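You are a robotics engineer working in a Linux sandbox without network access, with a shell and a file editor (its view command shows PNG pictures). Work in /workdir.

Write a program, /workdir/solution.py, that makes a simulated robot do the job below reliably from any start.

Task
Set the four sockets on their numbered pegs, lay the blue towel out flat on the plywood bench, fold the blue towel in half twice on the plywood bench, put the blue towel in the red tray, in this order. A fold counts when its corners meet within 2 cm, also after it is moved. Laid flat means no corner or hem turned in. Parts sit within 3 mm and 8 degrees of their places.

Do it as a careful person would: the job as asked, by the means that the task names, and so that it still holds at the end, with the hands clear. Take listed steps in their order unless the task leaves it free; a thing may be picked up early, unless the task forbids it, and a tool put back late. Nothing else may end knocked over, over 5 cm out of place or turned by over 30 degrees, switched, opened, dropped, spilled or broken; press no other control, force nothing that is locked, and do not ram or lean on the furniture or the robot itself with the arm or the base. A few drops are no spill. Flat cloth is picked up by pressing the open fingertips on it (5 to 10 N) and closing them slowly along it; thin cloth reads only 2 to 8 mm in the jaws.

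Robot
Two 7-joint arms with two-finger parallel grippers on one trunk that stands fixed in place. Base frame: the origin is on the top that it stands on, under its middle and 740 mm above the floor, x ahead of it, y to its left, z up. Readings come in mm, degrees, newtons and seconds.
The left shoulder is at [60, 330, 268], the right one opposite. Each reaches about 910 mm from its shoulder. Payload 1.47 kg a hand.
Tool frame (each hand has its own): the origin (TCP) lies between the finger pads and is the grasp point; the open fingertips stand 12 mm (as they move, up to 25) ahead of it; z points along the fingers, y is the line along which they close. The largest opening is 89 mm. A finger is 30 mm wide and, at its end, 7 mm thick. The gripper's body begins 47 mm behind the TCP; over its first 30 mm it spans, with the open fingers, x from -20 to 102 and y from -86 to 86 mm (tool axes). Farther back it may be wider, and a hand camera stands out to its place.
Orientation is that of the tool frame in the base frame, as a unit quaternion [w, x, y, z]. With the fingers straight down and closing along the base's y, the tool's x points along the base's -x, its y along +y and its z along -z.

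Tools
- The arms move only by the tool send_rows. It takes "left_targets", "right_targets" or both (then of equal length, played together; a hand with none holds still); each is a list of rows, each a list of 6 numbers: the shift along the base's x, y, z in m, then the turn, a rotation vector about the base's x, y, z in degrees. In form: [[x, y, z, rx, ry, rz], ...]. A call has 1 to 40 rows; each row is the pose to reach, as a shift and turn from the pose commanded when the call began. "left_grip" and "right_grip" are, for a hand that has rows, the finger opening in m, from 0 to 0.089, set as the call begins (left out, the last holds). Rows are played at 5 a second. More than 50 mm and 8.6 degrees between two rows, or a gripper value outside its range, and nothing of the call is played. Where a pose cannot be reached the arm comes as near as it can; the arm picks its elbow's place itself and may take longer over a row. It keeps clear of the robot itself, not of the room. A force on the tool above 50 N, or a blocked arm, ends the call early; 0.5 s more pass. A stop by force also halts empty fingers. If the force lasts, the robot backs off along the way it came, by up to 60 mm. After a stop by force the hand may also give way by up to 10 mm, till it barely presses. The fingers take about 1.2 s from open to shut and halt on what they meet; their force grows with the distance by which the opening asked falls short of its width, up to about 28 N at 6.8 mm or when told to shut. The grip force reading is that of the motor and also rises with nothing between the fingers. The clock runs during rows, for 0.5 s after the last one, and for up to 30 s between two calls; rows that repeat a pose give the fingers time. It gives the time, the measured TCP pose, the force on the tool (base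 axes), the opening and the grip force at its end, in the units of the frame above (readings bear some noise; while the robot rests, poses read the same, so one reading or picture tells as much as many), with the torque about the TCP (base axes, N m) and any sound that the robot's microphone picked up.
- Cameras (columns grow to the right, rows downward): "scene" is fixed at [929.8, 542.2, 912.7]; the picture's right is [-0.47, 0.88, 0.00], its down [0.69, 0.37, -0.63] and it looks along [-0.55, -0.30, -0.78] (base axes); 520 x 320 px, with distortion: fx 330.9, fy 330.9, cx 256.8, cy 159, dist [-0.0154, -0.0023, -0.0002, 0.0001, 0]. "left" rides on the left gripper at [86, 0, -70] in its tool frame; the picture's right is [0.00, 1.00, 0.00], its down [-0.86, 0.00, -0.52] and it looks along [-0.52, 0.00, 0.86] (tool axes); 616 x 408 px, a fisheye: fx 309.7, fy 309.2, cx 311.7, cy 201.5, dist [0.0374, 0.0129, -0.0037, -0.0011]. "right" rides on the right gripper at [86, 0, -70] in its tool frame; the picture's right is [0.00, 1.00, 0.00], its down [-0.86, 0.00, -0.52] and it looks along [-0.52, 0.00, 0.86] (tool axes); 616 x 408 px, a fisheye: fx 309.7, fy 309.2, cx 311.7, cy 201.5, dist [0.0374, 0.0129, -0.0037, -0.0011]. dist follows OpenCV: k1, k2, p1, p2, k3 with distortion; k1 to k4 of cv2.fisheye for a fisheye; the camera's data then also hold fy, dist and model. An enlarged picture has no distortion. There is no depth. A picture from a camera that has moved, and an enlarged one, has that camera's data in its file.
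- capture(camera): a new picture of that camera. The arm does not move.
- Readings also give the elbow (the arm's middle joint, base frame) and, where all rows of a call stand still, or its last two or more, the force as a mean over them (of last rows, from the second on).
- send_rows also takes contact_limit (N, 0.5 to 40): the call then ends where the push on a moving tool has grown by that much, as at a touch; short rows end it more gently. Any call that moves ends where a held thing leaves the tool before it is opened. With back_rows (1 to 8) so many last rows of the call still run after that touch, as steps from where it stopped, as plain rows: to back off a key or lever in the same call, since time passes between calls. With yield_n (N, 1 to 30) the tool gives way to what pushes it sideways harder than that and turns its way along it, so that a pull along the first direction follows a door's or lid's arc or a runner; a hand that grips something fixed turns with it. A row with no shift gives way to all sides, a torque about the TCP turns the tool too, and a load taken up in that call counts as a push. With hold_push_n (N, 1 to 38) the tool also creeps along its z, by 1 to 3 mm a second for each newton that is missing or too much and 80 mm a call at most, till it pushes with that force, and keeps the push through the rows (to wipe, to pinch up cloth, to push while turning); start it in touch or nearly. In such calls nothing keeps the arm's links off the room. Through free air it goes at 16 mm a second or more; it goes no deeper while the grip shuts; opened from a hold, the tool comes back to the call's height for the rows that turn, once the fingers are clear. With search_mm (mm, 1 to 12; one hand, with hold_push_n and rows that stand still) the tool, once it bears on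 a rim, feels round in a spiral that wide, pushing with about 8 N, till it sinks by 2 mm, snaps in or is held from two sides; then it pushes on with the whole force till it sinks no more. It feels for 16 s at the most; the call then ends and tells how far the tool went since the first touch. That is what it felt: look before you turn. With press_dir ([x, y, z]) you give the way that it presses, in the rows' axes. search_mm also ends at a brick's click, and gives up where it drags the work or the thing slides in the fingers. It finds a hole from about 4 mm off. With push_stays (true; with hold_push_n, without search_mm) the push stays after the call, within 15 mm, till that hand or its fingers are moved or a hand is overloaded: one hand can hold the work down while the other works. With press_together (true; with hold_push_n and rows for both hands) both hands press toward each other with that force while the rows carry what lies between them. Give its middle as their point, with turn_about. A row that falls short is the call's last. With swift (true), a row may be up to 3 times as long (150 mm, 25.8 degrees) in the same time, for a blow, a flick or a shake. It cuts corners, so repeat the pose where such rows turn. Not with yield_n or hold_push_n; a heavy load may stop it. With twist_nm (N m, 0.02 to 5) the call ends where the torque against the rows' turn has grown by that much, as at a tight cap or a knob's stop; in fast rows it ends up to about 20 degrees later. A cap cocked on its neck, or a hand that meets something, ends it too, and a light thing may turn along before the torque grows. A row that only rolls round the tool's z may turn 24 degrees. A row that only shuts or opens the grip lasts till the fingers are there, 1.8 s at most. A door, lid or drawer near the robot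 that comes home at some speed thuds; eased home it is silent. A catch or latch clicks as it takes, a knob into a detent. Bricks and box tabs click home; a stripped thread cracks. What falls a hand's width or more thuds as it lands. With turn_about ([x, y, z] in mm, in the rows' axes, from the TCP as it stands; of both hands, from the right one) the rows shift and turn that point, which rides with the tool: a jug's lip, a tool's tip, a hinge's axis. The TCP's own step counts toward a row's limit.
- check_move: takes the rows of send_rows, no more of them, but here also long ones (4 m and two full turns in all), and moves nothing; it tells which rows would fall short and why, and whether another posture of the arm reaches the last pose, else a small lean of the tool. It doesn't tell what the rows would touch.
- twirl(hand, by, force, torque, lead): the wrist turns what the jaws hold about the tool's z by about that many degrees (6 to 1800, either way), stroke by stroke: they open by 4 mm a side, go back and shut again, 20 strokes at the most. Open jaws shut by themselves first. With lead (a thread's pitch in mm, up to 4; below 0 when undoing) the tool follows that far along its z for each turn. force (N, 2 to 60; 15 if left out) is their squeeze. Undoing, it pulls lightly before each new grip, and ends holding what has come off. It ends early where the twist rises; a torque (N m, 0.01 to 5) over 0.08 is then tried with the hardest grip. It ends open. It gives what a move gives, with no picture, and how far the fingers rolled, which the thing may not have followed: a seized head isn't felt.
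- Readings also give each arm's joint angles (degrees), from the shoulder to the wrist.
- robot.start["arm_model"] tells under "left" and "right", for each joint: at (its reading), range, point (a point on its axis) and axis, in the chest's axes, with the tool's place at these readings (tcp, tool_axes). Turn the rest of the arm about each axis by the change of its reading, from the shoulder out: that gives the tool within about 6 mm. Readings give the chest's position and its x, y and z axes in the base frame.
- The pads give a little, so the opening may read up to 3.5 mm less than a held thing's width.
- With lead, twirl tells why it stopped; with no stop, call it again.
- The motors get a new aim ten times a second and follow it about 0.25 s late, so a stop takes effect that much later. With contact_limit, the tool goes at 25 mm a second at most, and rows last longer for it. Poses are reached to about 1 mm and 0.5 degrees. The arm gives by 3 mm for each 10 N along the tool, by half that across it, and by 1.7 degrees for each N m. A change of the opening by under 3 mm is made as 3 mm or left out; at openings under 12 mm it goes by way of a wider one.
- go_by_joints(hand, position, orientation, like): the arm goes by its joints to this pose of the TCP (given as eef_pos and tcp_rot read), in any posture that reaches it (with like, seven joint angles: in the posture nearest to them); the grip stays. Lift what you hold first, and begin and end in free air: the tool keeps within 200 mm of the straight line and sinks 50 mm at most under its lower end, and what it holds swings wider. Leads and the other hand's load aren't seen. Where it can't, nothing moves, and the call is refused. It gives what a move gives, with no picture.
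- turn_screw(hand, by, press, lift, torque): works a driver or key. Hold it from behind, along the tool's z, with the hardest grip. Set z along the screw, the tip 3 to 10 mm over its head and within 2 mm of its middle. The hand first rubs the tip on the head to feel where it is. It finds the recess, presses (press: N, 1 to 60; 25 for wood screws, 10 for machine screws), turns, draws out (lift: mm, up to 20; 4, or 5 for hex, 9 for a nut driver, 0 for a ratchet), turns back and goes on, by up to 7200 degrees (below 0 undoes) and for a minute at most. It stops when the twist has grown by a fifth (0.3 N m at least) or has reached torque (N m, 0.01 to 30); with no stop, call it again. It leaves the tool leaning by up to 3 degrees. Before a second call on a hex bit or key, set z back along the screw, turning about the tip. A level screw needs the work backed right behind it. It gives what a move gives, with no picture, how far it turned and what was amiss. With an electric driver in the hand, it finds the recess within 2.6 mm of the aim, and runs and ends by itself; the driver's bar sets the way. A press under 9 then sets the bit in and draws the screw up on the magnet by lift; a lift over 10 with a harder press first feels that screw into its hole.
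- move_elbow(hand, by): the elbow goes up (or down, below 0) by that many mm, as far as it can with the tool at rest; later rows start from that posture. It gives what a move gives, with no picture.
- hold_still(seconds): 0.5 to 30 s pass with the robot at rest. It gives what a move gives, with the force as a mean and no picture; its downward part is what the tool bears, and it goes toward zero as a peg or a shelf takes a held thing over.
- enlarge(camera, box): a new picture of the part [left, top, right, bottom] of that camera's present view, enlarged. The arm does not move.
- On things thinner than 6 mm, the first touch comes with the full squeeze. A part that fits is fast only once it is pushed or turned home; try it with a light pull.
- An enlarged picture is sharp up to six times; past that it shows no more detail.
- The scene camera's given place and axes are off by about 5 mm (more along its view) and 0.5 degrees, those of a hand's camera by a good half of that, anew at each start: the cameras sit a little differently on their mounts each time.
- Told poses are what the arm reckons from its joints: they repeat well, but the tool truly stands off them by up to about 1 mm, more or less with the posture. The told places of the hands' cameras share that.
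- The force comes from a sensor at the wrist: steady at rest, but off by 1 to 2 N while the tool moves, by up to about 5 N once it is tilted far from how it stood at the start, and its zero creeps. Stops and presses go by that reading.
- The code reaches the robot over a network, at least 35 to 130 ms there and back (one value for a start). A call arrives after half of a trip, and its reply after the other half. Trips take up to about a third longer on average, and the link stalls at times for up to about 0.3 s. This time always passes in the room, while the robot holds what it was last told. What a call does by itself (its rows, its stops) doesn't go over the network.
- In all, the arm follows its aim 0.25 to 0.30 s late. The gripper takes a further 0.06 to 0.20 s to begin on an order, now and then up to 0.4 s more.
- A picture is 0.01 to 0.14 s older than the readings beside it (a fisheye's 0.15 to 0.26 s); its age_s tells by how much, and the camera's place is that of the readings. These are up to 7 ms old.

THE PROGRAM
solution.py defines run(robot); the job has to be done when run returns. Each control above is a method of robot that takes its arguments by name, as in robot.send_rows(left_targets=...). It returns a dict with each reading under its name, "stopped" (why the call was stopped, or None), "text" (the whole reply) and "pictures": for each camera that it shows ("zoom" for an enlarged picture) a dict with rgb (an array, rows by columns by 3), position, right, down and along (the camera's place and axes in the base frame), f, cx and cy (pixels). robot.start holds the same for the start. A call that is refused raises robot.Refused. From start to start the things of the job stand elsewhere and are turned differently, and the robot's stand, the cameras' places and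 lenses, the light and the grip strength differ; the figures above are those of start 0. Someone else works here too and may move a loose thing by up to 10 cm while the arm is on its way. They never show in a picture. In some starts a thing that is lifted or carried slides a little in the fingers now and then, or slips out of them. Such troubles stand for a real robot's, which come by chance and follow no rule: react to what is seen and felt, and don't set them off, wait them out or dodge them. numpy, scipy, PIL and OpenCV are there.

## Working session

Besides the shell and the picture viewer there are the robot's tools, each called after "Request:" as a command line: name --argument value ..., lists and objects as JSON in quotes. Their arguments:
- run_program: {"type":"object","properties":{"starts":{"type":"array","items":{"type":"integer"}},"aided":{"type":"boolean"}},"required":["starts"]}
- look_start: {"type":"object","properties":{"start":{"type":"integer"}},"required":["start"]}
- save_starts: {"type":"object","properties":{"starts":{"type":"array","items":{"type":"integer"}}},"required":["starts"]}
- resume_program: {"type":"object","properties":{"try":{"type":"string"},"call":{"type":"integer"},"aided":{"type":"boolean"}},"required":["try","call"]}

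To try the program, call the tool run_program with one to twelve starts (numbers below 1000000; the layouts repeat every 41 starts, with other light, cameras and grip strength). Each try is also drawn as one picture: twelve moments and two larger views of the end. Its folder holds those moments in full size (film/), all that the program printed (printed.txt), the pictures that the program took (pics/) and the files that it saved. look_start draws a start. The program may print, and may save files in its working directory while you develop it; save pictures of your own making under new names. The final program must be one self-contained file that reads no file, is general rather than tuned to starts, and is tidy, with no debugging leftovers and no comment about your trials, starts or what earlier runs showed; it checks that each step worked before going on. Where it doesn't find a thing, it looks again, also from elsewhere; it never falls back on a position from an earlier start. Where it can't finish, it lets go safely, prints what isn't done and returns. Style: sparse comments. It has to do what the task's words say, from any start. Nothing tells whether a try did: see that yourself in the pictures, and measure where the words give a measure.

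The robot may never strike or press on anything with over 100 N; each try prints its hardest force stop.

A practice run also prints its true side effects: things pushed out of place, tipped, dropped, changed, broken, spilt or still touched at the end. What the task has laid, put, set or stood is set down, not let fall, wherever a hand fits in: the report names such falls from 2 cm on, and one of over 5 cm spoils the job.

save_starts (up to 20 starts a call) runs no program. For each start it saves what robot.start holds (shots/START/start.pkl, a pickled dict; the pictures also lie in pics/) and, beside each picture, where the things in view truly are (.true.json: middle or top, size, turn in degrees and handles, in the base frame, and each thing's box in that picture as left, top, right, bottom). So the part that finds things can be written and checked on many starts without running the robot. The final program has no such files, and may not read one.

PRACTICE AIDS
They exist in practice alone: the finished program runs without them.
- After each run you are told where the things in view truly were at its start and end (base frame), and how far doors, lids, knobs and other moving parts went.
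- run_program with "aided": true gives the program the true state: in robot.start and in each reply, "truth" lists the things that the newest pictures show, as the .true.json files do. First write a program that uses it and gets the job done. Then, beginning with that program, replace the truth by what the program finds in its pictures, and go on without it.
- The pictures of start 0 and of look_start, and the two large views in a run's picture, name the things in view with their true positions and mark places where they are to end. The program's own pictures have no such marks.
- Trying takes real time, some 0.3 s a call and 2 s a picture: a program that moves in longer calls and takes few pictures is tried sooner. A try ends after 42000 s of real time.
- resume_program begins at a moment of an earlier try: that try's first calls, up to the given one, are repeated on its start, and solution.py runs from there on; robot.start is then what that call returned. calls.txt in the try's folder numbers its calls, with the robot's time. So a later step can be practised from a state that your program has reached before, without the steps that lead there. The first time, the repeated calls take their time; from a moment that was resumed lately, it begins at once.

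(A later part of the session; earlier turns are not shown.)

```bash
cd /workdir && cat src/towel.py
```

```text
HOVER = 150.0


def on_tips(xy, z, yaw, lean):
    """The pose that has the shut fingertips at this place."""
    p = pose(xy, z, yaw, lean)
    p[:3] += swing(p[4:]).apply(24 * UP)
    return p


def tips_of(p):
    return p[:3] - swing(p[4:]).apply(24 * UP)


def shifted(p, by):
    return p + np.r_[by, 0, 0, 0, 0]


class Spot:
    """A place to pinch. From a closer view, update tells where it has got to."""

    def __init__(self, xy, closing, update, layers=1, thinnest=0.0):
        self.xy, self.closing, self.update, self.layers, self.thinnest = xy, closing, update, layers, thinnest
        self.opening, self.push = (36, 7) if layers == 1 else (43, 10)

    @classmethod
    def on(cls, sheet, xy, closing):
        return cls(xy, closing, lambda seen: xy + sheet.slide(seen, xy))


class ClothHands:
    """Pinching, hanging and laying, with the choice of where."""

    def __init__(self, worker):
        self.worker, self.arms, self.eyes, self.bench = worker, worker.arms, worker.eyes, worker.bench
        self.holding = set()

    def map_room(self, tray):
        bench = self.bench
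        xy = bench.grid.points()[..., :2]
        bench.relief = np.maximum(130.0 * ndimage.binary_dilation(bench.wall), 30.0 * (abs(tray.gap(xy) + 2) < 9))
        free = bench.top & (tray.gap(xy) > 0) & (bench.rail.gap(xy) > 0) & (np.linalg.norm(xy, axis=2) > 55)
        for hand in HANDS:
            free &= np.linalg.norm(xy - self.arms.shoulder[hand][:2], axis=2) > 68
        self.room = (ndimage.distance_transform_edt(free) - ndimage.distance_transform_edt(~free)) * bench.grid.step
        cells = xy[::4, ::4][self.room[::4, ::4] > 10]
        self.cells = cells[self.awkward("left", cells) + self.awkward("right", cells) < 40]
        self.centre = self.cells[np.argmin(self.cramped(self.cells, 250) / 20 + self.awkward_pair(
            self.cells + [0, 230], self.cells - [0, 230]))]

    def cramped(self, xy, margin):
        return (np.maximum(0, margin - self.bench.lookup(self.room, xy)) / 10) ** 2

    def awkward(self, hand, xy):
        """A quick guess at the strain of working at these places."""
        own, apart = (np.linalg.norm(xy - self.arms.shoulder[h][:2], axis=-1) for h in (hand, other(hand)))
        return ((np.maximum(0, 300 - own) / 45) ** 2 + (np.maximum(0, own - 540) / 55) ** 2
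                + (np.maximum(0, 300 - apart) / 30) ** 2 + (np.maximum(0, 130 - xy[..., 0]) / 30) ** 2)

    def awkward_pair(self, a, b):
        sine = (a - b)[..., 1] / np.linalg.norm(a - b, axis=-1)
        return np.minimum(self.awkward("left", a) + self.awkward("right", b) + 2 * (1 - sine) ** 4,
                          self.awkward("left", b) + self.awkward("right", a) + 2 * (1 + sine) ** 4)

    def aloft(self, hand, xy, z, yaw):
        """The fingertips at this place, as nearly down as the arm's length allows."""
        out = self.arms.outward(hand, xy)
        sense = 1 if self.arms.stretch(hand, on_tips(xy, z, yaw, (0, 0))) > 400 else -1
        for lean in range(0, 64, 3):
            p = on_tips(xy, max(z, 7 + lean / 4), yaw, sense * lean * out)
            if 190 < self.arms.stretch(hand, p) < 610:
                break
        return p

    def toil(self, hand, p, opening=40):
        """The strain of a pose; without bound where the hand would touch something other than the bench."""
        points = p[:3] + tool_rot(p).apply(hand_points(opening))
        height = self.bench.height(points[:, :2], margin=6, cloth=0)
        return math.inf if ((height > 0) & (points[:, 2] < height + 5)).any() else self.arms.strain(hand, p)

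    def clash(self, poses):
        a, b = (p[:3] + tool_rot(p).apply(hand_points(40)) for p in poses)
        return (max(0, 45 - np.linalg.norm(a[:, None] - b, axis=2).min()) / 10) ** 2

    def pinches(self, hand, spot):
        options = []
        for turn, pitch in itertools.product((90, -90), (0, -12, -24, 12, 24)):
            yaw = self.arms.easy_yaw(hand, spot.xy, spot.closing + turn)
            p = on_tips(spot.xy + np.sign(pitch) * 8 * toward(yaw), abs(pitch) / 4, yaw, pitch * toward(yaw))
            options.append((self.toil(hand, p) + abs(pitch) / (2 if spot.thinnest else 15), p))
        return sorted((o for o in options if o[0] < math.inf), key=lambda o: o[0])

    def hover(self, p):
        return raised(p, HOVER - p[2])

    def approach(self, grips):
        """Brings the hands, one after the other, over their pinches if the way down is open."""
        arms = self.arms
        for order in itertools.permutations(grips):
            ways = {hand: [arms.aim[hand]] for hand in grips}
            for hand in order:
                for p in arms.way(hand, self.hover(grips[hand][0]), TRAVEL):
                    for h in grips:
                        ways[h].append(p if h == hand else ways[h][-1])
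            if arms.possible({h: ways[h] + [grips[h][0]] for h in grips}):
                for hand in order:
                    p, spot = grips[hand]
                    arms.move(hand, *arms.way(hand, self.hover(p), TRAVEL), grip=spot.opening)
                return True
        return False

    def glance(self, hand, near):
        return Sheet(self.bench, [self.eyes.look(hand)], near, half=300, step=1.0)

    def touch(self, hand, p):
        self.arms.move(hand, raised(p, 16))
        if not self.arms.attempt({hand: [raised(p, -5)]}, contact_limit=4):
            raise Trouble("the fingers met nothing")
        self.holding.add(hand)

    def pinch(self, hand, p, spot):
        arms = self.arms
        self.touch(hand, p)
        arms.grip(hand, 0, rows=2, hold_push_n=spot.push, press_dir=[0, 0, -1])
        if arms.width(hand) < spot.thinnest:
            arms.grip(hand, spot.opening)
            arms.grip(hand, 0, rows=2, hold_push_n=spot.push + 3, press_dir=[0, 0, -1])
        if arms.width(hand) < 0.7:
            raise Trouble("the pinch is empty")

    def scoop(self, hand, p, spot):
        """The inner finger pins the layers, the outer one sweeps their edges up against it."""
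        arms, inward = self.arms, toward(spot.closing)
        self.touch(hand, p + np.r_[0, 0, 0, 0, 3 * inward])
        p = raised(arms.aim[hand], -2)
        arms.move(hand, p)
        for opening in (35, 27, 19, 12, 0):
            step = shifted(p, (spot.opening - max(opening, 6)) / 2 * inward)
            arms.send({hand: [raised(step, fingertip(opening) - fingertip(spot.opening))]}, {hand: opening})
        if arms.width(hand) < spot.thinnest:
            raise Trouble("the pinch is too thin")

    def take(self, options):
        """Each option is a cost and, hand by hand, a pose and its spot."""
        for _, grips in sorted(options, key=lambda o: o[0])[:8]:
            if len(grips) == 1 and not self.holding:
                self.worker.park(other(*grips))
            if self.approach(grips):
                for hand, (p, spot) in grips.items():
                    p = shifted(p, spot.update(self.glance(hand, p)) - spot.xy)
                    self.arms.move(hand, self.hover(p))
                    (self.scoop if spot.layers > 2 else self.pinch)(hand, p, spot)
                return list(grips)
        raise Trouble("the towel is out of reach")

    def pairings(self, first, second):
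        for a, b in (HANDS, HANDS[::-1]):
            crossing = 2 * (1 - self.worker.side(a) * unit(first.xy - second.xy)[1]) ** 4
            for (cost, p), (more, q) in itertools.product(self.pinches(a, first), self.pinches(b, second)):
                yield cost + more + crossing + self.clash((p, q)), {a: (p, first), b: (q, second)}

    def line(self):
        """Middle, heading and length of the line from the right fingertips to the left."""
        a, b = (tips_of(self.arms.aim[hand])[:2] for hand in HANDS)
        return (a + b) / 2, 90 + wrap(heading(a - b) - 90), dist(a, b)

    def abreast(self, stations, turns):
        """Way points of both hands; a station is a line's middle, heading, length and height."""
        return {hand: [self.aloft(hand, middle + self.worker.side(hand) * span / 2 * toward(angle), z, angle + turns[hand])
                       for middle, angle, span, z in stations] for hand in HANDS}

    def lay_places(self, shape, span, drag, onward):
        """Where to lay a hanging sheet: cost, middle and heading of the held line, direction of travel."""
        rim = np.concatenate([np.linspace(a, b, 6) for a, b in zip(shape, np.roll(shape, 1, 0))])
        places = []
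        for angle, side in itertools.product(range(0, 181, 10), (1, -1)):
            e = toward(angle)
            n = side * across(e)

            def place(s, t):
                return self.cells + s * e - t * n

            cost = np.max([self.cramped(place(s, t), 40) + self.cramped(place(s, t + drag), 10) / 3 for s, t in rim], 0)
            cost += self.awkward("left", place(span / 2, 0)) + self.awkward("right", place(-span / 2, 0))
            cost += 2 * (1 - e[1]) ** 4 + onward(place, side)
            for _ in range(2):
                best = int(np.argmin(cost))
                places.append((cost[best], self.cells[best], angle, n))
                cost = cost + 99 * (np.linalg.norm(self.cells - self.cells[best], axis=1) < 35)
        return sorted(places, key=lambda p: p[0])

    def turns(self):
        return {hand: self.arms.aim[hand][3] - self.line()[1] for hand in HANDS}

    def hoist(self, z, longest, line=None):
        """Lifts what both hands hold, where it is or to the given line, and pulls it taut. Gives the span."""
        arms, turns = self.arms, self.turns()
        middle, angle, span = self.line()
        if line is None:
            stations = [(middle, angle, span - 6, height) for height in (z / 3, 2 * z / 3, z)]
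        else:
            arms.follow({h: [self.aloft(h, tips_of(arms.aim[h]), 240, arms.aim[h][3])] for h in HANDS}, speed=150)
            stations, turns = [(*line, z)], dict.fromkeys(HANDS, -90)
        arms.follow(self.abreast(stations, turns), speed=130)
        middle, angle, _, _ = stations[-1]

        def tension():
            return (arms.force("right") - arms.force("left"))[:2] @ toward(angle) / 2

        slack = tension()
        for _ in range(4):
            if not arms.attempt(self.abreast([(middle, angle, longest, z)], turns), contact_limit=2.2) or tension() > slack + 1.3:
                break
        self.check_hold()
        return self.line()[2]

    def check_hold(self):
        if min(self.arms.width(hand) for hand in self.holding) < 0.5:
            raise Trouble("the towel slipped")

    def descent(self, hang, drag):
        """How far short of its end and how high the held edge goes while a hanging sheet is laid."""
        taut = [(hang * u ** 2 + drag * (0.6 * u ** 3 + 0.4 * u), hang * u) for u in (0.85, 0.65, 0.45, 0.25)]
        return [(hang + drag + 45, hang + 22), *taut, (0, 7)]

    def lay(self, shape, drag, onward):
        """Draws what hangs between the hands down on the bench; shape is its outline along and behind the held line."""
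        arms, turns = self.arms, self.turns()
        middle, angle_now, span = self.line()
        hang = max(t for _, t in shape)
        options = []
        for cost, end, angle, n in self.lay_places(shape, span, drag, onward)[:16]:
            down = [(end - back * n, angle, span - 3, z) for back, z in self.descent(hang, drag)]
            over = [(middle + s * (down[0][0] - middle), angle_now + s * (angle - angle_now), *down[0][2:])
                    for s in (0.25, 0.5, 0.75, 1)]
            over, down = self.abreast(over, turns), self.abreast(down, turns)
            cost += sum(max(self.toil(hand, p) for p in down[hand]) for hand in HANDS)
            options.append((cost + abs(angle - angle_now) / 60, (end, angle, n), over, down))
        for cost, place, over, down in sorted(options, key=lambda o: o[0]):
            if cost < math.inf and arms.possible({hand: over[hand] + down[hand] for hand in HANDS}):
                arms.follow(over, speed=140)
                arms.wait(0.5)
                self.check_hold()
                arms.follow(down, speed=110)
                self.release()
                return place
        raise Trouble("there is no room for the towel")

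    def release(self):
        hands, self.holding = list(self.holding), set()
        self.arms.grip(hands, 30)
        self.arms.attempt({hand: [raised(self.arms.aim[hand], 100)] for hand in hands})

    def trail(self, hand):
        """Hangs the towel from one hand, draws its lowest corner along the bench and takes that with the other."""
        arms, free = self.arms, other(hand)
        self.worker.park(free)
        options, side = [], self.worker.side(hand)
        for angle in range(15 * side, 180 * side, 15 * side):
            d = toward(angle)
            cost = sum(self.cramped(self.cells + t * d, room) for t, room in ((-160, 50), (0, 110), (100, 100), (170, 40)))
            cost += self.awkward(free, self.cells) + self.awkward(hand, self.cells + 260 * d) / 3 + 3 * (1 - abs(d[1])) ** 2
            cost += (np.maximum(0, np.linalg.norm(self.cells - 170 * d - arms.shoulder[hand][:2], axis=1) - 480) / 50) ** 2
            tail, now, yaw = self.cells[np.argmin(cost)], tips_of(arms.aim[hand]), angle - 90 * side
            way = [self.aloft(hand, now, max(now[2], 200), arms.aim[hand][3])]
            way += [self.aloft(hand, tail + t * d, z, yaw) for t, z in ((-170, 540), (-110, 470), (40, 360), (260, 330))]
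            options.append((cost.min() + max(arms.strain(hand, p) for p in way[1:]) / 3, tail, d, way))
        for cost, tail, d, way in sorted(options, key=lambda o: o[0])[:8]:
            if arms.possible({hand: way}):
                break
        else:
            raise Trouble("there is no room for the towel")
        arms.move(hand, *way[:2], speed=200)
        arms.wait(1)
        arms.move(hand, *way[2:], speed=130)
        self.check_hold()
        spot = Spot(tail + 20 * d, heading(d), None)
        if not any(self.approach({free: (p, spot)}) for _, p in self.pinches(free, spot)):
            raise Trouble("the towel's end is out of reach")
        sheet = self.glance(free, tail)
        tip = min((t for t in sheet.tips if min([99] + [dist(t.xy, xy) for xy in sheet.hidden]) > 10),
                  key=lambda t: t.xy @ d, default=None)
        if tip is None:
            raise Trouble("the towel's end is not in sight")
        self.take(self.corner_options(sheet, tip, (free,)))

    def corner_options(self, sheet, tip, hands=HANDS):
        for hand, turn in itertools.product(hands, (0, 30, -30, 60, -60)):
            spot = Spot.on(sheet, tip.xy + 26 * tip.inward, heading(tip.inward) + turn)
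            for cost, p in self.pinches(hand, spot)[:4]:
                untwisted = self.worker.side(hand) * toward(p[3]) @ across(tip.inward)
                yield cost + abs(turn) / 30 - untwisted, {hand: (p, spot)}

    def let_go(self):
        """Puts down whatever is still held, in the open."""
        arms = self.arms
        held = [hand for hand in self.holding if arms.width(hand) > 0.4 and arms.pos(hand)[2] > 45]
        if held:
            high = max(arms.pos(hand)[2] for hand in held) > 100
            shift = (self.centre - np.mean([arms.aim[hand][:2] for hand in held], 0)) * high
            places = {h: tips_of(arms.aim[h])[:2] + shift for h in held}
            yaws = {h: arms.aim[h][3] + (arms.azimuth(h, places[h]) - arms.azimuth(h, arms.aim[h])) * (len(held) == 1)
                    for h in held}
            if high:
                arms.attempt({h: [self.aloft(h, places[h], max(arms.aim[h][2], 250), yaws[h])] for h in held}, speed=150)
                arms.attempt({h: [self.aloft(h, tips_of(arms.aim[h]), 70, arms.aim[h][3])] for h in held}, speed=150)
            arms.attempt({h: [self.aloft(h, tips_of(arms.aim[h]), 12, arms.aim[h][3])] for h in held}, contact_limit=4)
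        if self.holding:
            self.release()
        for hand in HANDS:
            arms.withdraw(hand, HOVER)
```

```bash
cd /workdir && cat src/cloth.py src/dbg.py src/dbg2.py
```

```text
LONG, SHORT = 450.0, 292.0
TRAY = np.array([310.0, 240.0])


class Tip:
    """A corner of an outline, from the stretch of outline round it."""

    def __init__(self, line, index):
        self.xy = line[index]
        self.ways = [line.take(index + sense * np.arange(240), 0, mode="wrap") for sense in (1, -1)]
        arms = [way[4:31] for way in self.ways]
        self.sides = [unit(arm[-8:].mean(0) - arm[:8].mean(0)) for arm in arms]
        self.inward = unit(self.sides[0] + self.sides[1])
        self.angle = (heading(self.sides[1]) - heading(self.sides[0])) % 360
        self.flaw = abs(self.angle - 90) / 4 + max(
            np.abs((arm - self.xy) @ across(side)).max() for arm, side in zip(arms, self.sides))


class Hem:
    """One side of a square corner: how far it is seen to run straight, and how far there is cloth along it."""

    def __init__(self, sheet, tip, side):
        self.tip, self.way = tip, tip.ways[side]
        k = 25
        while k < 228 and unit(self.way[k + 10] - self.way[k]) @ unit(self.way[k] - tip.xy) > 0.87:
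            k += 1
        self.end = self.way[k + 3]
        self.along, self.free = unit(self.way[k] - tip.xy), dist(self.end, tip.xy)
        self.inside = across(self.along) * (1 - 2 * side)
        self.reach = self.free
        while self.reach < 500 and max(sheet.depth(self.place(self.reach, d)) for d in (5, 20)) > 0:
            self.reach += 4

    def place(self, along, inside):
        return self.tip.xy + along * self.along + inside * self.inside

    def spot(self, along):
        """Just inside the hem, this far from the corner."""
        return self.way[np.argmin(abs((self.way[:int(self.free / 2) + 8] - self.tip.xy) @ self.along - along))] + 16 * self.inside


class Sheet:
    """The towel's outline as seen from above, counter-clockwise in steps of 2 mm."""

    def __init__(self, bench, pictures, near, z=2.0, half=480, step=2.0):
        grid = Grid(near, half, step)
        points = grid.points(z)
        blue, best = np.zeros(grid.shape, np.float32), np.zeros(grid.shape)
        for picture in pictures:
            cloth = clothy(picture)
            clear = (cloth | woody(picture) | dyed(picture, 0)).astype(np.uint8)
            clear = cv2.morphologyEx(clear, cv2.MORPH_CLOSE, np.ones((7, 7)))
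            clear[:235 if picture.model == "fisheye" else None] = 1
            weight = (picture.sample(points, clear.astype(np.float32)) > 0.99) / np.linalg.norm(points - picture.pos, axis=2)
            blue = np.where(weight > best, picture.sample(points, cloth.astype(np.float32)), blue)
            best = np.maximum(best, weight)
        mask = (blue > 0.5) & ~bench.lookup(bench.wall, points)
        mask = cv2.morphologyEx(mask.astype(np.uint8), cv2.MORPH_CLOSE, np.ones((3, 3)))
        contours = cv2.findContours(mask, cv2.RETR_EXTERNAL, cv2.CHAIN_APPROX_NONE)[0]
        contours = [c for c in contours if cv2.contourArea(c) * step ** 2 > 1200 and bench.lookup(bench.top, grid.xy(c)).any()]
        if not contours:
            raise Trouble("the towel is not in sight")
        contour = max(contours, key=cv2.contourArea)[::-1, 0]
        hidden = cv2.dilate((best == 0).astype(np.uint8), np.ones((5, 5)), borderValue=1)[contour[:, 1], contour[:, 0]]
        self.hidden = grid.xy(contour[hidden > 0])
        line = ndimage.gaussian_filter1d(grid.xy(contour), 1.0, axis=0, mode="wrap")
        line = np.r_[line, line[:1]]
        run = np.r_[0, np.cumsum(np.linalg.norm(np.diff(line, axis=0), axis=1))]
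        self.line = np.column_stack([np.interp(np.arange(0, run[-1], 2), run, v) for v in line.T])
        self.polygon = self.line.astype(np.float32)
        self.area = cv2.contourArea(self.polygon)
        box = cv2.boxPoints(cv2.minAreaRect(self.polygon)).astype(float)
        self.box = box if dist(box[0], box[1]) > dist(box[1], box[2]) else np.roll(box, 1, 0)
        self.middle, self.axis = box.mean(0), unit(self.box[1] - self.box[0])

        a, b = (np.roll(self.line, k, 0) - self.line for k in (-14, 14))
        angles = (np.arctan2(b[:, 1], b[:, 0]) - np.arctan2(a[:, 1], a[:, 0])) % (2 * math.pi)
        sharp = (angles == ndimage.minimum_filter1d(angles, 21, mode="wrap")) & (angles < 2.45)
        self.tips = [Tip(self.line, i) for i in np.flatnonzero(sharp)]

    def depth(self, xy):
        """How far inside the outline a point lies."""
        return cv2.pointPolygonTest(self.polygon, (float(xy[0]), float(xy[1])), True)

    def nearest(self, xy):
        return self.line[np.argmin(np.linalg.norm(self.line - xy, axis=1))]

    def tip_near(self, xy, within):
        tip = min(self.tips, key=lambda t: dist(t.xy, xy), default=None)
        if tip is None or dist(tip.xy, xy) > within:
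            raise Trouble("the towel does not lie as expected")
        return tip

    def slide(self, seen, xy):
        """By how much the outline round xy lies elsewhere in a later view."""
        points, tree = self.line[np.linalg.norm(self.line - xy, axis=1) < 70], spatial.cKDTree(seen.line)
        shift = np.zeros(2)
        for _ in range(40):
            gaps, nearest = tree.query(points + shift)
            shift += np.average(seen.line[nearest] - points - shift, 0, 1 / (8 + gaps))
        if np.median(gaps) > 4 or np.linalg.norm(shift) > 30:
            raise Trouble("the towel does not lie as expected")
        return shift

    def long_hems(self):
        hems = [Hem(self, tip, side) for tip in self.tips if tip.flaw < 10 for side in (0, 1)]
        return [hem for hem in hems if 340 < hem.reach < 475 and hem.free > 80]

    def corners(self):
        """The points of the outline that reach farthest into the corners of its box."""
        ways = [unit(unit(c - self.box[i - 1]) + unit(c - self.box[i - 3])) for i, c in enumerate(self.box)]
        return np.array([self.line[np.argmax(self.line @ way)] for way in ways])

    def misfit(self, length, width):
        """By how much the outline departs from a rectangle of this size."""
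        corners = self.corners()
        ideal = (np.array([-1, 1, 1, -1]) * length + 1j * np.array([-1, -1, 1, 1]) * width) / 2
        seen = (corners - corners.mean(0)) @ [1, 1j]
        turn = (seen * ideal.conj()).sum()
        turn /= abs(turn)
        local = (self.line - corners.mean(0)) @ [1, 1j] / turn
        rim = np.maximum(abs(local.real) - length / 2, abs(local.imag) - width / 2)
        return float(max(np.abs(seen - ideal * turn).max(), np.abs(rim).max()))


class Tray:
    """The rectangle that best parts red from plywood."""

    def __init__(self, pictures, near):
        grid = Grid(near, 360, 3)
        red = sum(p.sample(grid.points(24), dyed(p, 0).astype(np.float32) - woody(p)) for p in pictures)
        offsets = Grid((0, 0), 225, 3).points()[..., :2]
        best = -math.inf
        for yaw in range(0, 180, 2):
            self.middle, self.yaw = np.zeros(2), yaw
            gap = self.gap(offsets)
            score = cv2.filter2D(red, -1, -np.sign(gap) * np.where(abs(gap) < 20, 1, 0.2 * (gap < 0)))
            if score.max() > best:
                best, found = score.max(), (grid.xy(np.unravel_index(score.argmax(), score.shape)[::-1]), yaw)
        self.middle, self.yaw = found
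        self.sure = best > 1500

    def gap(self, xy):
        """How far outside the rim these points lie."""
        e = toward(self.yaw)
        return (abs((xy - self.middle) @ np.array([e, across(e)]).T) - TRAY / 2).max(-1)
import pickle, time
np.set_printoptions(suppress=True, precision=1, linewidth=250)
_n = [0]
_log = open("log.txt", "a")
def log(*a):
    print(*a, file=_log, flush=True)
def keep(name, obj):
    _n[0] += 1
    if isinstance(obj, Picture):
        obj = obj.data
    pickle.dump(obj, open(f"{_n[0]:03d}_{name}.pkl", "wb"))
def truth(A, word):
    return [t for t in A.now.get("truth", []) if word in t["name"]]
def brief(A, hand, tag=""):
    log(tag, hand[0], "t", A.now["t"], A.pos(hand), A.aim[hand][3:].round(), "F", A.force(hand), "w", A.width(hand), A.now[hand+"_grip_force"], "q", A.joints(hand).round().astype(int), "ez", A.now[hand+"_elbow"][2])
def towel_truth(A, tag=""):
    for t in truth(A, "towel"):
        log(tag, "towel", np.array(t["own_corners"]).astype(int).tolist(), t["lies_open"], t["top_z"])
def snap(A, centre=(380, 120, 50), half=330, name="s"):
    if not hasattr(A, "scene0"):
        A.scene0 = Picture(A.robot.start["pictures"]["scene"]) if "scene" in A.robot.start.get("pictures", {}) else Picture(A.robot.capture(camera="scene")["pictures"]["scene"])
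    p = A.scene0
    uv = p.project(np.array(centre, float)); r = half * p.f[0] / dist(centre, p.pos)
    z = A.note(A.robot.enlarge(camera="scene", box=[int(k) for k in (max(0, uv[0]-r), max(0, uv[1]-r), min(p.w, uv[0]+r), min(p.h, uv[1]+r))]))
    towel_truth(A, name)
    return z
def corners(A):
    return np.array(truth(A, "towel")[0]["own_corners"])
def bench_xy(A, u, v):
    b = [t for t in A.robot.start["truth"] if "bench" in t["name"]][0]
    e = toward(b["yaw"])
    return np.array(b["top"][:2]) + u*e + v*across(e)
_take = Eyes.take
def _keep_take(self, hand, box=None):
    P = _take(self, hand, box); A = self.arms
    keep(hand + ("_zoom" if box else ""), dict(P.data, truth=A.now.get("truth"), tcp=A.pos(hand), aim=A.aim[hand].copy(), hand=hand, width=A.width(hand), t=A.now["t"], error=self.error.get(hand), wood=self.wood.get(hand)))
    return P
Eyes.take = _keep_take
def _fmt(v):
    if isinstance(v, Socket): return f"S{v.k}({v.foot.round(1)} tilt {v.tilt:.1f} yaw {v.yaw():.1f})"
    if isinstance(v, Rail): return f"Rail({v.middle.round(1)} {v.yaw:.1f} {v.lift:.1f})"
    if isinstance(v, (Picture,)): return "P"
    if isinstance(v, np.ndarray): return str(v.round(1)) if v.size < 13 else "arr"
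    if isinstance(v, (list, tuple)): return "(" + ", ".join(_fmt(x) for x in v[:8]) + ")"
    if isinstance(v, dict): return "{" + ", ".join(f"{k}: {_fmt(x)}" for k, x in v.items()) + "}"
    if isinstance(v, float): return f"{v:.2f}"
    return str(v)[:110] if isinstance(v, (str, int, bool, np.generic, type(None))) else type(v).__name__
_A = []
def trace(cls, *names, args=True):
    for name in names:
        def wrap_(f, name=name):
            def g(*a, **k):
                t0 = time.process_time()
                r = f(*a, **k)
                log(f"[{_A[0].now['t'] if _A else 0} #{_n[0]} cpu{time.process_time()-t0:.1f}] {name}", _fmt(a[1:]) if args else "", "->", _fmt(r))
                return r
            return g
        f = cls.__dict__[name]
        setattr(cls, name, staticmethod(wrap_(f.__func__)) if isinstance(f, staticmethod) else wrap_(f))
_init = Arms.__init__
def _init2(self, robot):
    _A.append(self); _init(self, robot)
    self.robot = _Spy(robot)
_why = [""]
class _Spy:
    def __init__(self, robot): self._r = robot
    def __getattr__(self, k): return getattr(self._r, k)
    def check_move(self, **k):
        r = self._r.check_move(**k); t = r["text"]; _why[0] = t[t.find("(") + 1:][:70].replace("\n", " "); return r
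Arms.__init__ = _init2
_send = Arms.send
def _send2(self, tracks, grips=None, **o):
    r = _send(self, tracks, grips, **o)
    if r or o or grips:
        for h in tracks: brief(self, h, f"   {'HALT ' + r[:150] if r else ''} {grips or ''} {o or ''}")
    for h in tracks:
        if self.now[h + "_elbow"][2] < 330: log("LOW ELBOW", h, self.now[h + "_elbow"], self.joints(h))
    return r
Arms.send = _send2
_possible = Arms.possible
def _possible2(self, ways):
    r = _possible(self, ways)
    if not r: log("   impossible", {h: _fmt(w[-1]) for h, w in ways.items()}, _why[0])
    return r
Arms.possible = _possible2
trace(SocketSetter, "choose", "held", "look_from", "locate")
trace(Socket, "find"); trace(Rail, "refined", args=False)
def gaps(A, tag=""):
    if not truth(A, "towel"): return
    C = corners(A); log(tag, "T", C.astype(int).tolist(), truth(A, "towel")[0]["lies_open"], truth(A, "towel")[0]["top_z"], "01,23,03,12,02,13:", [round(dist(C[i], C[j])) for i, j in ((0, 1), (2, 3), (0, 3), (1, 2), (0, 2), (1, 3))])
_f0 = _fmt
def _fmt(v):
    if isinstance(v, Tip): return f"Tip({v.xy.round()} a{v.angle:.0f} f{v.flaw:.0f})"
    if isinstance(v, Sheet): return f"Sheet(area {v.area / 1314:.1f} box {dist(*v.box[:2]):.0f}x{dist(*v.box[1:3]):.0f} hid {len(v.hidden)} {' '.join(_fmt(t)[3:] for t in v.tips)})"
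    if isinstance(v, Hem): return f"Hem({v.tip.xy.round()} {heading(v.along):.0f} free {v.free:.0f} reach {v.reach:.0f})"
    if isinstance(v, Tray): return f"Tray({v.middle.round()} {v.yaw} {v.sure})"
    return _f0(v)
_look = TowelFolder.look
def _look2(self):
    s = _look(self); log(f"[{self.arms.now['t']} #{_n[0]}] LOOK", _fmt(s), "misfit", [round(s.misfit(*d)) for d in ((450, 292), (292, 225), (225, 146))]); gaps(self.arms); return s
TowelFolder.look = _look2
_tray = Tray.__init__
def _tray2(self, *a):
    _tray(self, *a); log("TRAY", _fmt(self), [(t["top"], t["yaw"]) for t in truth(_A[0], "tray") if "top" in t])
Tray.__init__ = _tray2
SNAP = [True]
def _snapper(cls, name, z=80):
    f = cls.__dict__[name]
    def g(self, *a, **k):
        r = f(self, *a, **k)
        if SNAP[0]: snap(self.arms, (*self.centre, z), 380)
        return r
    setattr(cls, name, g)
trace(ClothHands, "lay", "take", "hoist", args=False); _snapper(ClothHands, "hoist", 130)
def start_towel(robot):
    W = Worker(robot); B = W.bench; F = TowelFolder(W)
    for h in HANDS: W.arms.withdraw(h, 120)
    sv = W.survey
    def survey(views):
        P = sv(views)
        if B.rail is None:
            b = [t for t in W.arms.now["truth"] if "bench" in t["name"]][0]; e = toward(b["yaw"])
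            B.rail = Rail(np.array(b["top"][:2]) - 402 * e - 140 * across(e), b["yaw"] + 90)
            B.sockets = {k: Socket(k, at(B.rail.peg(k), 12)) for k in range(4)}
        return P
    W.survey = survey
    F.begin()
    return F
trace(TowelFolder, "best_hem", args=False); trace(Sheet, "long_hems", args=False)
```

```bash
cd /workdir && cat src/base.py src/arms.py src/eyes.py src/bench.py
```

```text
import copy
import itertools
import math

import cv2
import numpy as np
from scipy import ndimage, optimize, spatial
from scipy.spatial.transform import Rotation

HANDS = ("left", "right")
OPEN = 89.0
UP = np.array([0.0, 0.0, 1.0])


class Trouble(Exception):
    pass


def other(hand):
    return "right" if hand == "left" else "left"


def wrap(angle, period=360.0):
    return (angle + period / 2) % period - period / 2


def unit(v):
    v = np.asarray(v, float)
    return v / max(np.linalg.norm(v), 1e-9)


def heading(v):
    return math.degrees(math.atan2(v[1], v[0]))


def toward(angle):
    return np.array([math.cos(math.radians(angle)), math.sin(math.radians(angle))])


def at(xy, z):
    return np.array([xy[0], xy[1], z], float)


def dist(a, b):
    return float(np.linalg.norm(np.asarray(a, float) - np.asarray(b, float)))


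def across(v):
    return np.array([-v[1], v[0]])


def pose(xy, z, yaw, lean=(0.0, 0.0)):
    """Position, heading of the camera side, and the level direction (degrees long) in which the fingers swing."""
    return np.array([xy[0], xy[1], z, yaw, lean[0], lean[1]], float)


def swing(lean):
    return Rotation.from_rotvec([lean[1], -lean[0], 0.0], degrees=True)


def tool_rot(p):
    return swing(p[4:]) * Rotation.from_euler("ZX", [p[3], 180.0], degrees=True)


def pose_of(pos, rot, near_yaw):
    fingers = rot.apply(UP)
    lean = unit(fingers[:2]) * math.degrees(math.acos(np.clip(-fingers[2], -1, 1)))
    yaw = heading((swing(lean).inv() * rot).apply([1, 0, 0]))
    return pose(pos, pos[2], near_yaw + wrap(yaw - near_yaw), lean)


def pitched(xy, z, yaw, pitch):
    return pose(xy, z, yaw, pitch * toward(yaw))


def raised(p, by):
    return p + [0, 0, by, 0, 0, 0]


class Picture:
    def __init__(self, data):
        self.data = data
        self.rgb = np.ascontiguousarray(data["rgb"]).astype(np.uint8)
        self.pos = np.array(data["position"], float)
        self.axes = np.array([data["right"], data["down"], data["along"]], float)
        self.f = np.array([data["f"], data.get("fy", data["f"])], float)
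        self.c = np.array([data["cx"], data["cy"]], float)
        self.model = data.get("model")
        self.k = np.array(data.get("dist", np.zeros(5)), float)
        self.h, self.w = self.rgb.shape[:2]

    def project(self, points):
        q = (np.asarray(points, float) - self.pos) @ self.axes.T
        k = self.k
        if self.model == "fisheye":
            r = np.maximum(np.hypot(q[..., 0], q[..., 1]), 1e-9)
            t = np.arctan2(r, q[..., 2])
            t2 = t * t
            bent = t * (1 + t2 * (k[0] + t2 * (k[1] + t2 * (k[2] + t2 * k[3]))))
            uv = q[..., :2] * (np.where(t < 1.4, bent, 9.0) / r)[..., None]
        else:
            uv = q[..., :2] / np.maximum(q[..., 2:], 1e-3)
            r2 = np.minimum((uv ** 2).sum(-1, keepdims=True), 2.0)
            uv = uv * (1 + r2 * (k[0] + r2 * k[1]))
        return uv * self.f + self.c

    def rays(self, pixels):
        uv = (np.asarray(pixels, float) - self.c) / self.f
        bent = np.maximum(np.linalg.norm(uv, axis=-1, keepdims=True), 1e-9)
        k, t = self.k, bent
        for _ in range(8):
            t2 = t * t
            if self.model == "fisheye":
                t = bent / (1 + t2 * (k[0] + t2 * (k[1] + t2 * (k[2] + t2 * k[3]))))
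            else:
                t = bent / (1 + t2 * (k[0] + t2 * k[1]))
        if self.model != "fisheye":
            t = np.arctan(t)
        return np.concatenate([uv / bent * np.sin(t), np.cos(t)], -1) @ self.axes

    def on_plane(self, pixels, z):
        d = self.rays(pixels)
        return self.pos + d * ((z - self.pos[2]) / np.minimum(d[..., 2:], -1e-3))

    def shows(self, points, margin=0):
        uv = self.project(points)
        return ((uv >= margin) & (uv <= np.array([self.w, self.h]) - 1 - margin)).all(-1)

    def sample(self, points, image):
        uv = self.project(points).astype(np.float32)
        return cv2.remap(image, uv[..., 0], uv[..., 1], cv2.INTER_LINEAR)

    def placed(self, pos, axes):
        twin = copy.copy(self)
        twin.pos, twin.axes = pos, axes
        return twin

    def nudged(self, error):
        """Corrected by a shift along the camera's own axes and a roll."""
        turn = Rotation.from_rotvec(error[3] * self.axes[2], degrees=True)
        return self.placed(self.pos + error[:3] @ self.axes, turn.apply(self.axes))


class Grid:
    """A raster on the bench: columns along x, rows along y."""

    def __init__(self, centre, half, step):
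        self.step = step
        self.shape = tuple(int(2 * h / step) + 1 for h in np.broadcast_to(half, 2)[::-1])
        self.origin = np.asarray(centre[:2], float) - (np.array(self.shape[::-1]) - 1) * step / 2

    def points(self, z=0.0):
        v, u = np.indices(self.shape)
        return np.dstack([self.origin[0] + u * self.step, self.origin[1] + v * self.step, np.full(self.shape, z)])

    def xy(self, cells):
        return self.origin + np.asarray(cells, float) * self.step

    def cells(self, xy):
        return (np.asarray(xy, float)[..., :2] - self.origin) / self.step
class Arms:
    """Both arms in absolute terms. Yaw is not wrapped, so that it follows the last joint."""

    def __init__(self, robot):
        self.robot = robot
        self.now = {}
        self.aim = {}
        self.moving = False
        self.note(robot.start)
        model = robot.start["arm_model"]
        self.shoulder = {h: np.array(model[h]["point"][0]) + robot.start["chest position"] for h in HANDS}
        for hand in HANDS:
            sign = -np.sign(model[hand]["axis"][0][2])
            self.aim[hand] = pose(self.pos(hand), 0, self.azimuth(hand, self.pos(hand)) + sign * self.joints(hand)[6])
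            self.settle(hand)

    def note(self, reply):
        self.now.update({k: v for k, v in reply.items() if k != "pictures"})
        return reply

    def pos(self, hand):
        return np.array(self.now[hand + "_eef_pos"], float)

    def rot(self, hand):
        w, x, y, z = self.now[hand + "_tcp_rot"]
        return Rotation.from_quat([x, y, z, w])

    def force(self, hand):
        return np.array(self.now[hand + "_wrist_force"], float)

    def width(self, hand):
        return float(self.now[hand + "_grip_width"])

    def joints(self, hand):
        return np.array(self.now[hand + "_joint angles"], float)

    def outward(self, hand, xy):
        return unit(np.asarray(xy[:2]) - self.shoulder[hand][:2])

    def azimuth(self, hand, xy):
        return heading(self.outward(hand, xy))

    def radius(self, hand, xy):
        return dist(xy[:2], self.shoulder[hand][:2])

    def wrist(self, hand, p):
        """Where the wrist comes to stand, from the shoulder."""
        return p[:3] + swing(p[4:]).apply(at(-76 * self.outward(hand, p), 247)) - self.shoulder[hand]

    def stretch(self, hand, p):
        wrist = self.wrist(hand, p)
        if wrist[2] < 0 and math.hypot(*wrist[:2]) < 300:
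            wrist[2] = 0
        return float(np.linalg.norm(wrist))

    def strain(self, hand, p):
        """How awkward a pose is for the arm."""
        twist, stretch = abs(p[3] - self.azimuth(hand, p)), self.stretch(hand, p)
        apart = min(self.radius(other(hand), p[:3] + swing(p[4:]).apply(UP * back)) for back in (80, 247))
        if twist > 155 or not 130 < stretch < 665 or apart < 228 or abs(heading(self.wrist(hand, p))) > 135:
            return math.inf
        return ((twist / 100) ** 2 + (max(0, 190 - stretch) / 25) ** 2 + (max(0, stretch - 570) / 40) ** 2
                + (max(0, 280 - apart) / 30) ** 2 + math.hypot(*p[4:]) / 30)

    def reaching(self, hand, xy, z, yaw=None):
        """Fingers as nearly down as the arm's length allows."""
        yaw = self.aim[hand][3] if yaw is None else yaw
        out = self.outward(hand, xy)
        sense = 1 if self.stretch(hand, pose(xy, z, yaw)) > 400 else -1
        for lean in range(0, 64, 3):
            p = pose(xy, z, yaw, sense * lean * out)
            if 190 < self.stretch(hand, p) < 620:
                break
        return p

    def settle(self, hand):
        """Take the measured pose as the commanded one."""
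        self.aim[hand] = pose_of(self.pos(hand), self.rot(hand), self.aim[hand][3])

    def easy_yaw(self, hand, xy, yaw, period=360.0):
        """The equivalent of yaw that keeps the last joint nearest its middle."""
        middle = self.azimuth(hand, xy)
        return middle + wrap(yaw - middle, period)

    def here(self, hand, xy=None, z=None, yaw=None, lean=None):
        now = self.aim[hand]
        return pose(now if xy is None else xy, now[2] if z is None else z,
                    now[3] if yaw is None else yaw, now[4:] if lean is None else lean)

    def rows(self, hand, poses):
        start = self.aim[hand]
        back = tool_rot(start).inv()
        return [[float(v) for v in np.r_[(p[:3] - start[:3]) / 1000, (tool_rot(p) * back).as_rotvec(degrees=True)]]
                for p in poses]

    def send(self, tracks, grips=None, **options):
        """One call; tracks maps a hand to its poses, row by row. Tells whether it was cut short."""
        for hand, poses in tracks.items():
            options[hand + "_targets"] = self.rows(hand, poses)
        for hand, opening in (grips or {}).items():
            options[hand + "_grip"] = float(np.clip(opening, 0, OPEN)) / 1000
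        reply = self.note(self.robot.send_rows(**options))
        self.moving = True
        halt = reply["stopped"] or next((key for key in reply if "out of reach" in key), None)
        for hand, poses in tracks.items():
            self.aim[hand] = np.array(poses[-1], float)
            if halt or "hold_push_n" in options:
                self.settle(hand)
        return halt

    def tracks(self, ways, speed):
        """Rows through the way points of each hand, leg by leg in step."""
        here = {h: self.aim[h] for h in ways}
        tracks = {h: [] for h in ways}
        for leg in range(len(next(iter(ways.values())))):
            count = 0
            for h in ways:
                step = ways[h][leg] - here[h]
                sinking = step[2] < 0 and ways[h][leg][2] < 130
                count = max(count, math.ceil(np.linalg.norm(step[:3]) / min(speed / 5, 48) - 0.01),
                            math.ceil(-step[2] / 18 - 0.01) * sinking,
                            math.ceil((abs(step[3]) + np.linalg.norm(step[4:])) / 8.4 - 0.01))
            for h in ways:
                tracks[h] += list(np.linspace(here[h], ways[h][leg], count + 1)[1:])
                here[h] = ways[h][leg]
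        return {h: t or [ways[h][-1]] for h, t in tracks.items()}

    def way(self, hand, goal, z, start=None):
        """Up to height z, round the arm's own foot, and down."""
        start = self.aim[hand] if start is None else start
        a, b = raised(start, max(0, z - start[2])), raised(goal, max(0, z - goal[2]))
        points, first, last = [a], self.azimuth(hand, a), self.azimuth(hand, b)
        nearest = min(self.radius(hand, p) for p in np.linspace(a, b, 11))
        if nearest < 220 and abs(last - first) > 30:
            for share in np.linspace(0, 1, 2 + int(abs(last - first) / 30))[1:-1]:
                radius = max(230, (1 - share) * self.radius(hand, a) + share * self.radius(hand, b))
                xy = self.shoulder[hand][:2] + radius * toward(first + share * (last - first))
                points.append(np.r_[xy, (a + share * (b - a))[2:]])
        return points + [b, goal]

    def withdraw(self, hand, z):
        """Up to height z; where that is barred, back along the fingers or away from the robot."""
        for _ in range(4):
            p = self.aim[hand]
            if p[2] > z - 3 or not self.attempt({hand: [self.here(hand, z=z)]}):
                return
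            p = self.aim[hand]
            for way in (swing(p[4:]).apply(UP), at(unit(p[:2]), 1), at(self.outward(hand, p), 1),
                        at(self.outward(other(hand), p), 0.3)):
                steps = [p + np.r_[d * way, 0, 0, 0] for d in (10, 20, 30)]
                if self.possible({hand: steps}) and not self.attempt({hand: steps[-1:]}):
                    break

    def unwind(self, hand):
        """Into a plain posture ahead of the shoulder, where rows lead nowhere."""
        self.withdraw(hand, 220)
        goal = pose(self.shoulder[hand][:2] + [330, 0], 320, 0)
        x, y, z, w = tool_rot(goal).as_quat()
        try:
            self.note(self.robot.go_by_joints(hand=hand, position=goal[:3].tolist(), orientation=[w, x, y, z],
                                              like=[0, -10, 0, 120, 0, 60, 0]))
            self.aim[hand], self.moving = goal, True
            self.settle(hand)
        except self.robot.Refused:
            pass

    def possible(self, ways):
        here = {h: self.aim[h] for h in ways}
        tracks = {h: [] for h in ways}
        for leg in zip(*ways.values()):
            if all(np.allclose(p, here[h]) for h, p in zip(ways, leg)):
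                continue
            count = 1 + int(max(np.abs(p - here[h])[3:].sum() for h, p in zip(ways, leg)) / 60)
            for h, p in zip(ways, leg):
                tracks[h] += list(np.linspace(here[h], p, count + 1)[1:])
                here[h] = p
        if not any(tracks.values()):
            return True
        picks = np.unique(np.linspace(0, max(map(len, tracks.values())) - 1, 40).round().astype(int))
        try:
            reply = self.robot.check_move(**{h + "_targets": self.rows(h, np.array(t)[picks]) for h, t in tracks.items()})
        except self.robot.Refused:
            return False
        return not any("fall short" in key for key in reply)

    def attempt(self, ways, speed=240.0, grips=None, **options):
        tracks = self.tracks(ways, speed)
        while True:
            total = len(next(iter(tracks.values())))
            count = 1
            while count < min(40, total) and all(
                    np.abs(t[count][3:] - self.aim[h][3:]).sum() < 170 for h, t in tracks.items()):
                count += 1
            halt = self.send({h: t[:count] for h, t in tracks.items()}, grips, **options)
            if halt or count == total:
                return halt
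            tracks, grips = {h: t[count:] for h, t in tracks.items()}, None

    def follow(self, ways, **options):
        halt = self.attempt(ways, **options)
        if halt:
            raise Trouble("a move was cut short: " + halt)

    def move(self, hand, *way, grip=None, **options):
        self.follow({hand: list(way)}, grips=None if grip is None else {hand: grip}, **options)

    def grip(self, hands, opening, rows=1, **options):
        hands = [hands] if isinstance(hands, str) else hands
        return self.send({h: [self.aim[h]] * rows for h in hands}, {h: opening for h in hands}, **options)

    def wait(self, seconds):
        self.note(self.robot.hold_still(seconds=seconds))
        self.moving = False
CAMERA_AT = np.array([86.3, 0.0, -69.1])
CAMERA_AXES = np.array([[0.0, 1.0, 0.0], [-0.8559, 0.0, -0.5172], [-0.5172, 0.0, 0.8559]])
# Outline of an open finger as the hand's camera sees it: from, to, inward (tool axes).
FINGER_EDGES = (((-11.2, 44.4, 11.3), (9.7, 44.4, 11.3), (0, 0, -1)),
                ((-14.2, 44.4, 8.3), (-14.2, 44.4, -18.7), (1, 0, 0)),
                ((16.4, 47.5, 9.8), (16.4, 49.5, 9.8), (0, 0, -1)),
                ((16.4, 50.9, 7.8), (16.4, 50.9, -0.2), (0, -1, 0)))


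def tint(rgb):
    """Red and blue against green, on a log scale, so that shade drops out."""
    logs = np.log(np.asarray(rgb, np.float32) + 6)
    return logs[..., ::2] - logs[..., 1:2]


def wood_colour(pictures):
    """The commonest yellowish colour of the top that the robot stands on."""
    spots = Grid((150, 0), (130, 260), 6).points()
    pixels = np.concatenate([p.sample(spots, cv2.blur(p.rgb, (3, 3)))[p.shows(spots)] for p in pictures])
    pixels = pixels[(pixels.max(1) > 50) & (tint(pixels)[:, 1] < -0.2)]
    tints = tint(pixels)
    middle = np.median(tints, 0)
    for radius in (0.15, 0.1, 0.08):
        near = np.linalg.norm(tints - middle, axis=1) < radius
        middle = np.median(tints[near], 0)
    return np.median(pixels[near], 0)


def mount_error(pictures):
    """How the camera sits on its mount, from the outline of the open fingers."""
    view = pictures[0].placed(CAMERA_AT, CAMERA_AXES)
    image = -60 * np.log(np.mean([p.rgb.max(2) for p in pictures], 0).astype(np.float32) + 10)
    points, along, inward = [], [], []
    for mirror, (a, b, into) in itertools.product(np.array([[1.0, 1, 1], [1, -1, 1]]), FINGER_EDGES):
        points += list(np.linspace(a, b, 7) * mirror)
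        along += [unit(np.subtract(b, a)) * mirror] * 7
        inward += [into * mirror] * 7
    points, along, inward = map(np.array, (points, along, inward))
    error = np.zeros(4)
    for span in (8, 6, 3, 1.5, 1):
        found, normal, step = edge_hits(view.nudged(error), image, points, along, inward, span)

        def misfit(e):
            return ((view.nudged(e).project(points) - found) * normal).sum(1) * (step > 2)

        error = optimize.least_squares(misfit, error, loss="cauchy", f_scale=max(span / 3, 0.4)).x
    return error


class Eyes:
    """Pictures from the hands, with the mount corrected and the colours taken relative to the plywood."""

    def __init__(self, arms):
        self.arms = arms
        self.error, self.wood, self.lens = {}, {}, {}

    def take(self, hand, box=None):
        if self.arms.moving:
            self.arms.wait(0.5)
        robot = self.arms.robot
        reply = robot.capture(camera=hand) if box is None else robot.enlarge(camera=hand, box=box)
        return Picture(self.arms.note(reply)["pictures"][hand if box is None else "zoom"])

    def learn(self, hand, pictures):
        self.error[hand] = mount_error(pictures)
        self.wood[hand] = wood_colour(pictures)
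        self.lens[hand] = pictures[0]

    def develop(self, hand, picture):
        picture = picture.nudged(self.error[hand])
        smooth = cv2.GaussianBlur(picture.rgb.astype(np.float32), (0, 0), 0.7)
        picture.light = picture.rgb * (100 / self.wood[hand]).astype(np.float32)
        picture.tint = tint(smooth) - tint(self.wood[hand])
        return picture

    def look(self, hand):
        return self.develop(hand, self.take(hand))

    def zoom(self, hand, point, half):
        rot = self.arms.rot(hand)
        view = self.lens[hand].placed(self.arms.pos(hand) + rot.apply(CAMERA_AT), rot.apply(CAMERA_AXES))
        reach = min(max(52, half * view.f[0] / dist(point, view.pos)), 200)
        u, v = np.clip(view.nudged(self.error[hand]).project(point), reach, [view.w - reach, view.h - reach])
        return self.develop(hand, self.take(hand, [int(k) for k in (u - reach, v - reach, u + reach, v + reach)]))
def fingertip(opening):
    return 25 - 13 * (opening / OPEN) ** 2.6


def hand_points(opening):
    """The hand's outside, in tool axes."""
    steps = ((0, 0), (7, 0), (7, 9), (13, 19), (13, 32), (23, 42), (38, 58))
    fingers = [(x, side * (opening / 2 + out), fingertip(opening) - back)
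               for x in np.linspace(-15, 15, 5) for out, back in steps for side in (1, -1)]
    blocks = (((-20, 20), (-45, -15, 15, 45), (-47,)), ((-38, 38), (-45, -15, 15, 45), (-70, -100, -150, -210)),
              ((-72,), (-25, 0, 25), (-85, -105, -125)), ((55, 75, 102), (-18, 0, 18), (-52, -85)))
    return np.array(fingers + [p for block in blocks for p in itertools.product(*block)], float)


class Bench:
    """What is known to stand on the bench, as seen from above."""

    def __init__(self):
        self.grid = Grid((350, 0), (750, 1000), 5)
        self.rail, self.sockets = None, {}

    def votes(self, pictures, kind, z):
        """In how many pictures each cell at height z is of that kind."""
        points, total = self.grid.points(z), 0
        for picture in pictures:
            steep = np.linalg.norm(points[..., :2] - picture.pos[:2], axis=2) < 1.9 * (picture.pos[2] - z)
            total = total + steep * picture.sample(points, kind(picture).astype(np.float32))
        return total

    def draw(self, pictures):
        wood = self.votes(pictures, woody, 0) > 0.6
        self.wood = ndimage.binary_opening(wood, np.ones((3, 3)))
        labels = ndimage.label(self.wood)[0]
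        self.wood = (np.bincount(labels.ravel()) > 400)[labels] & self.wood
        box = cv2.boxPoints(cv2.minAreaRect(cv2.findNonZero(self.wood.astype(np.uint8))))
        self.top = cv2.fillConvexPoly(np.zeros(wood.shape, np.uint8), box.round().astype(np.int32), 1) > 0
        self.corners = self.grid.xy(box)
        self.wall = self.backboard(pictures)
        self.cloth = self.largest((self.votes(pictures, clothy, 10) > 0.6) & ~wood)
        self.tray = self.largest((self.votes(pictures, lambda p: dyed(p, 0), 15) > 0.6) & ~wood)
        self.relief = ndimage.grey_dilation(np.maximum(130.0 * self.wall, 30.0 * self.tray), 3)

    def backboard(self, pictures):
        """All that lies beyond the side on which blue paint stands."""
        def blue(side):
            line = np.linspace(at(side[0], 50), at(side[1], 50), 60)[None]
            seen = np.concatenate([p.sample(line, p.tint)[p.shows(line)] @ [-1, 1] > 0.7 for p in pictures])
            return (seen.sum() + 1) / (len(seen) + 2)

        a, b = max(zip(self.corners, np.roll(self.corners, -1, 0)), key=blue)
        return (self.grid.points()[..., :2] - a) @ unit(a + b - 2 * self.corners.mean(0)) > -10

    def largest(self, mask):
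        """The largest broad patch that lies within the plywood's outline."""
        labels = ndimage.label(ndimage.binary_opening(mask & self.top, np.ones((5, 5))))[0]
        return ndimage.binary_fill_holes(labels == 1 + np.argmax(np.bincount(labels.ravel(), minlength=2)[1:]))

    def lookup(self, raster, xy):
        cells = np.clip(np.rint(self.grid.cells(xy)).astype(int), 0, np.array(raster.shape[::-1]) - 1)
        return raster[cells[..., 1], cells[..., 0]]

    def height(self, xy, without=None, margin=2.0, cloth=55.0):
        top = np.maximum(self.lookup(self.relief, xy), RAIL_TOP * (self.rail.gap(xy) < margin))
        top = np.maximum(top, cloth * self.lookup(self.cloth, xy))
        discs = [(self.rail.peg(k), 7, PEG_TOP) for k in range(4)] + [(np.zeros(2), 50, 125)]
        for k, socket in self.sockets.items():
            if k != without:
                z = socket.middle[2] + (LENGTH / 2 if socket.tilt < 30 else socket.radius)
                discs += [(socket.middle[:2] + d * socket.axis[:2], socket.radius + 0.5, z) for d in (-14, 0, 14)]
        centres, radii, heights = (np.array(v) for v in zip(*discs))
        inside = ((xy[..., None, :] - centres) ** 2).sum(-1) < (radii + margin) ** 2
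        return np.maximum(top, (inside * heights).max(-1))

    def candidates(self, pictures, k):
        """Where the k-th socket may be, likeliest first."""
        spots = []
        ring = 38 * np.array([toward(a) for a in range(0, 360, 20)])
        for picture in pictures:
            for xy, area, _ in marks(picture, k, 10):
                if (dist(xy, self.rail.tag(k)) > 16 and self.lookup(self.wood, xy + ring).mean() > 0.25
                        and not self.lookup(self.tray, xy)):
                    weight = min(area, 150) * (0.1 if self.lookup(self.cloth, xy) else 1)
                    spots.append((xy - 0.6 * RADII[k] * unit(picture.pos[:2] - xy), weight))
        found = []
        while spots:
            support = [sum(w for b, w in spots if dist(a, b) < 20) for a, _ in spots]
            middle = spots[int(np.argmax(support))][0]
            near = [spot for spot in spots if dist(spot[0], middle) < 20]
            found.append(np.average([xy for xy, _ in near], 0, [w for _, w in near]))
            spots = [spot for spot in spots if dist(spot[0], middle) > 35]
        return found

    def clearing(self, k, near):
        """Open places on the bench, roomy and close ones first."""
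        cells = self.grid.points()[::6, ::6, :2].reshape(-1, 2)
        filled = ndimage.binary_closing(self.wood, np.ones((11, 11)))
        room = self.lookup(ndimage.distance_transform_edt(filled) * self.grid.step, cells)
        room = np.minimum(room, self.rail.gap(cells))
        for j, socket in self.sockets.items():
            if j != k:
                room = np.minimum(room, np.linalg.norm(cells - socket.middle[:2], axis=1) - 20)
        worth = 5 * np.minimum(room, 80) - np.linalg.norm(cells - near, axis=1) - 5 * np.maximum(130 - cells[:, 0], 0)
        places = []
        for i in np.argsort(-worth):
            if room[i] > 45 and len(places) < 6 and all(dist(cells[i], p) > 70 for p in places):
                places.append(cells[i])
        return places
```

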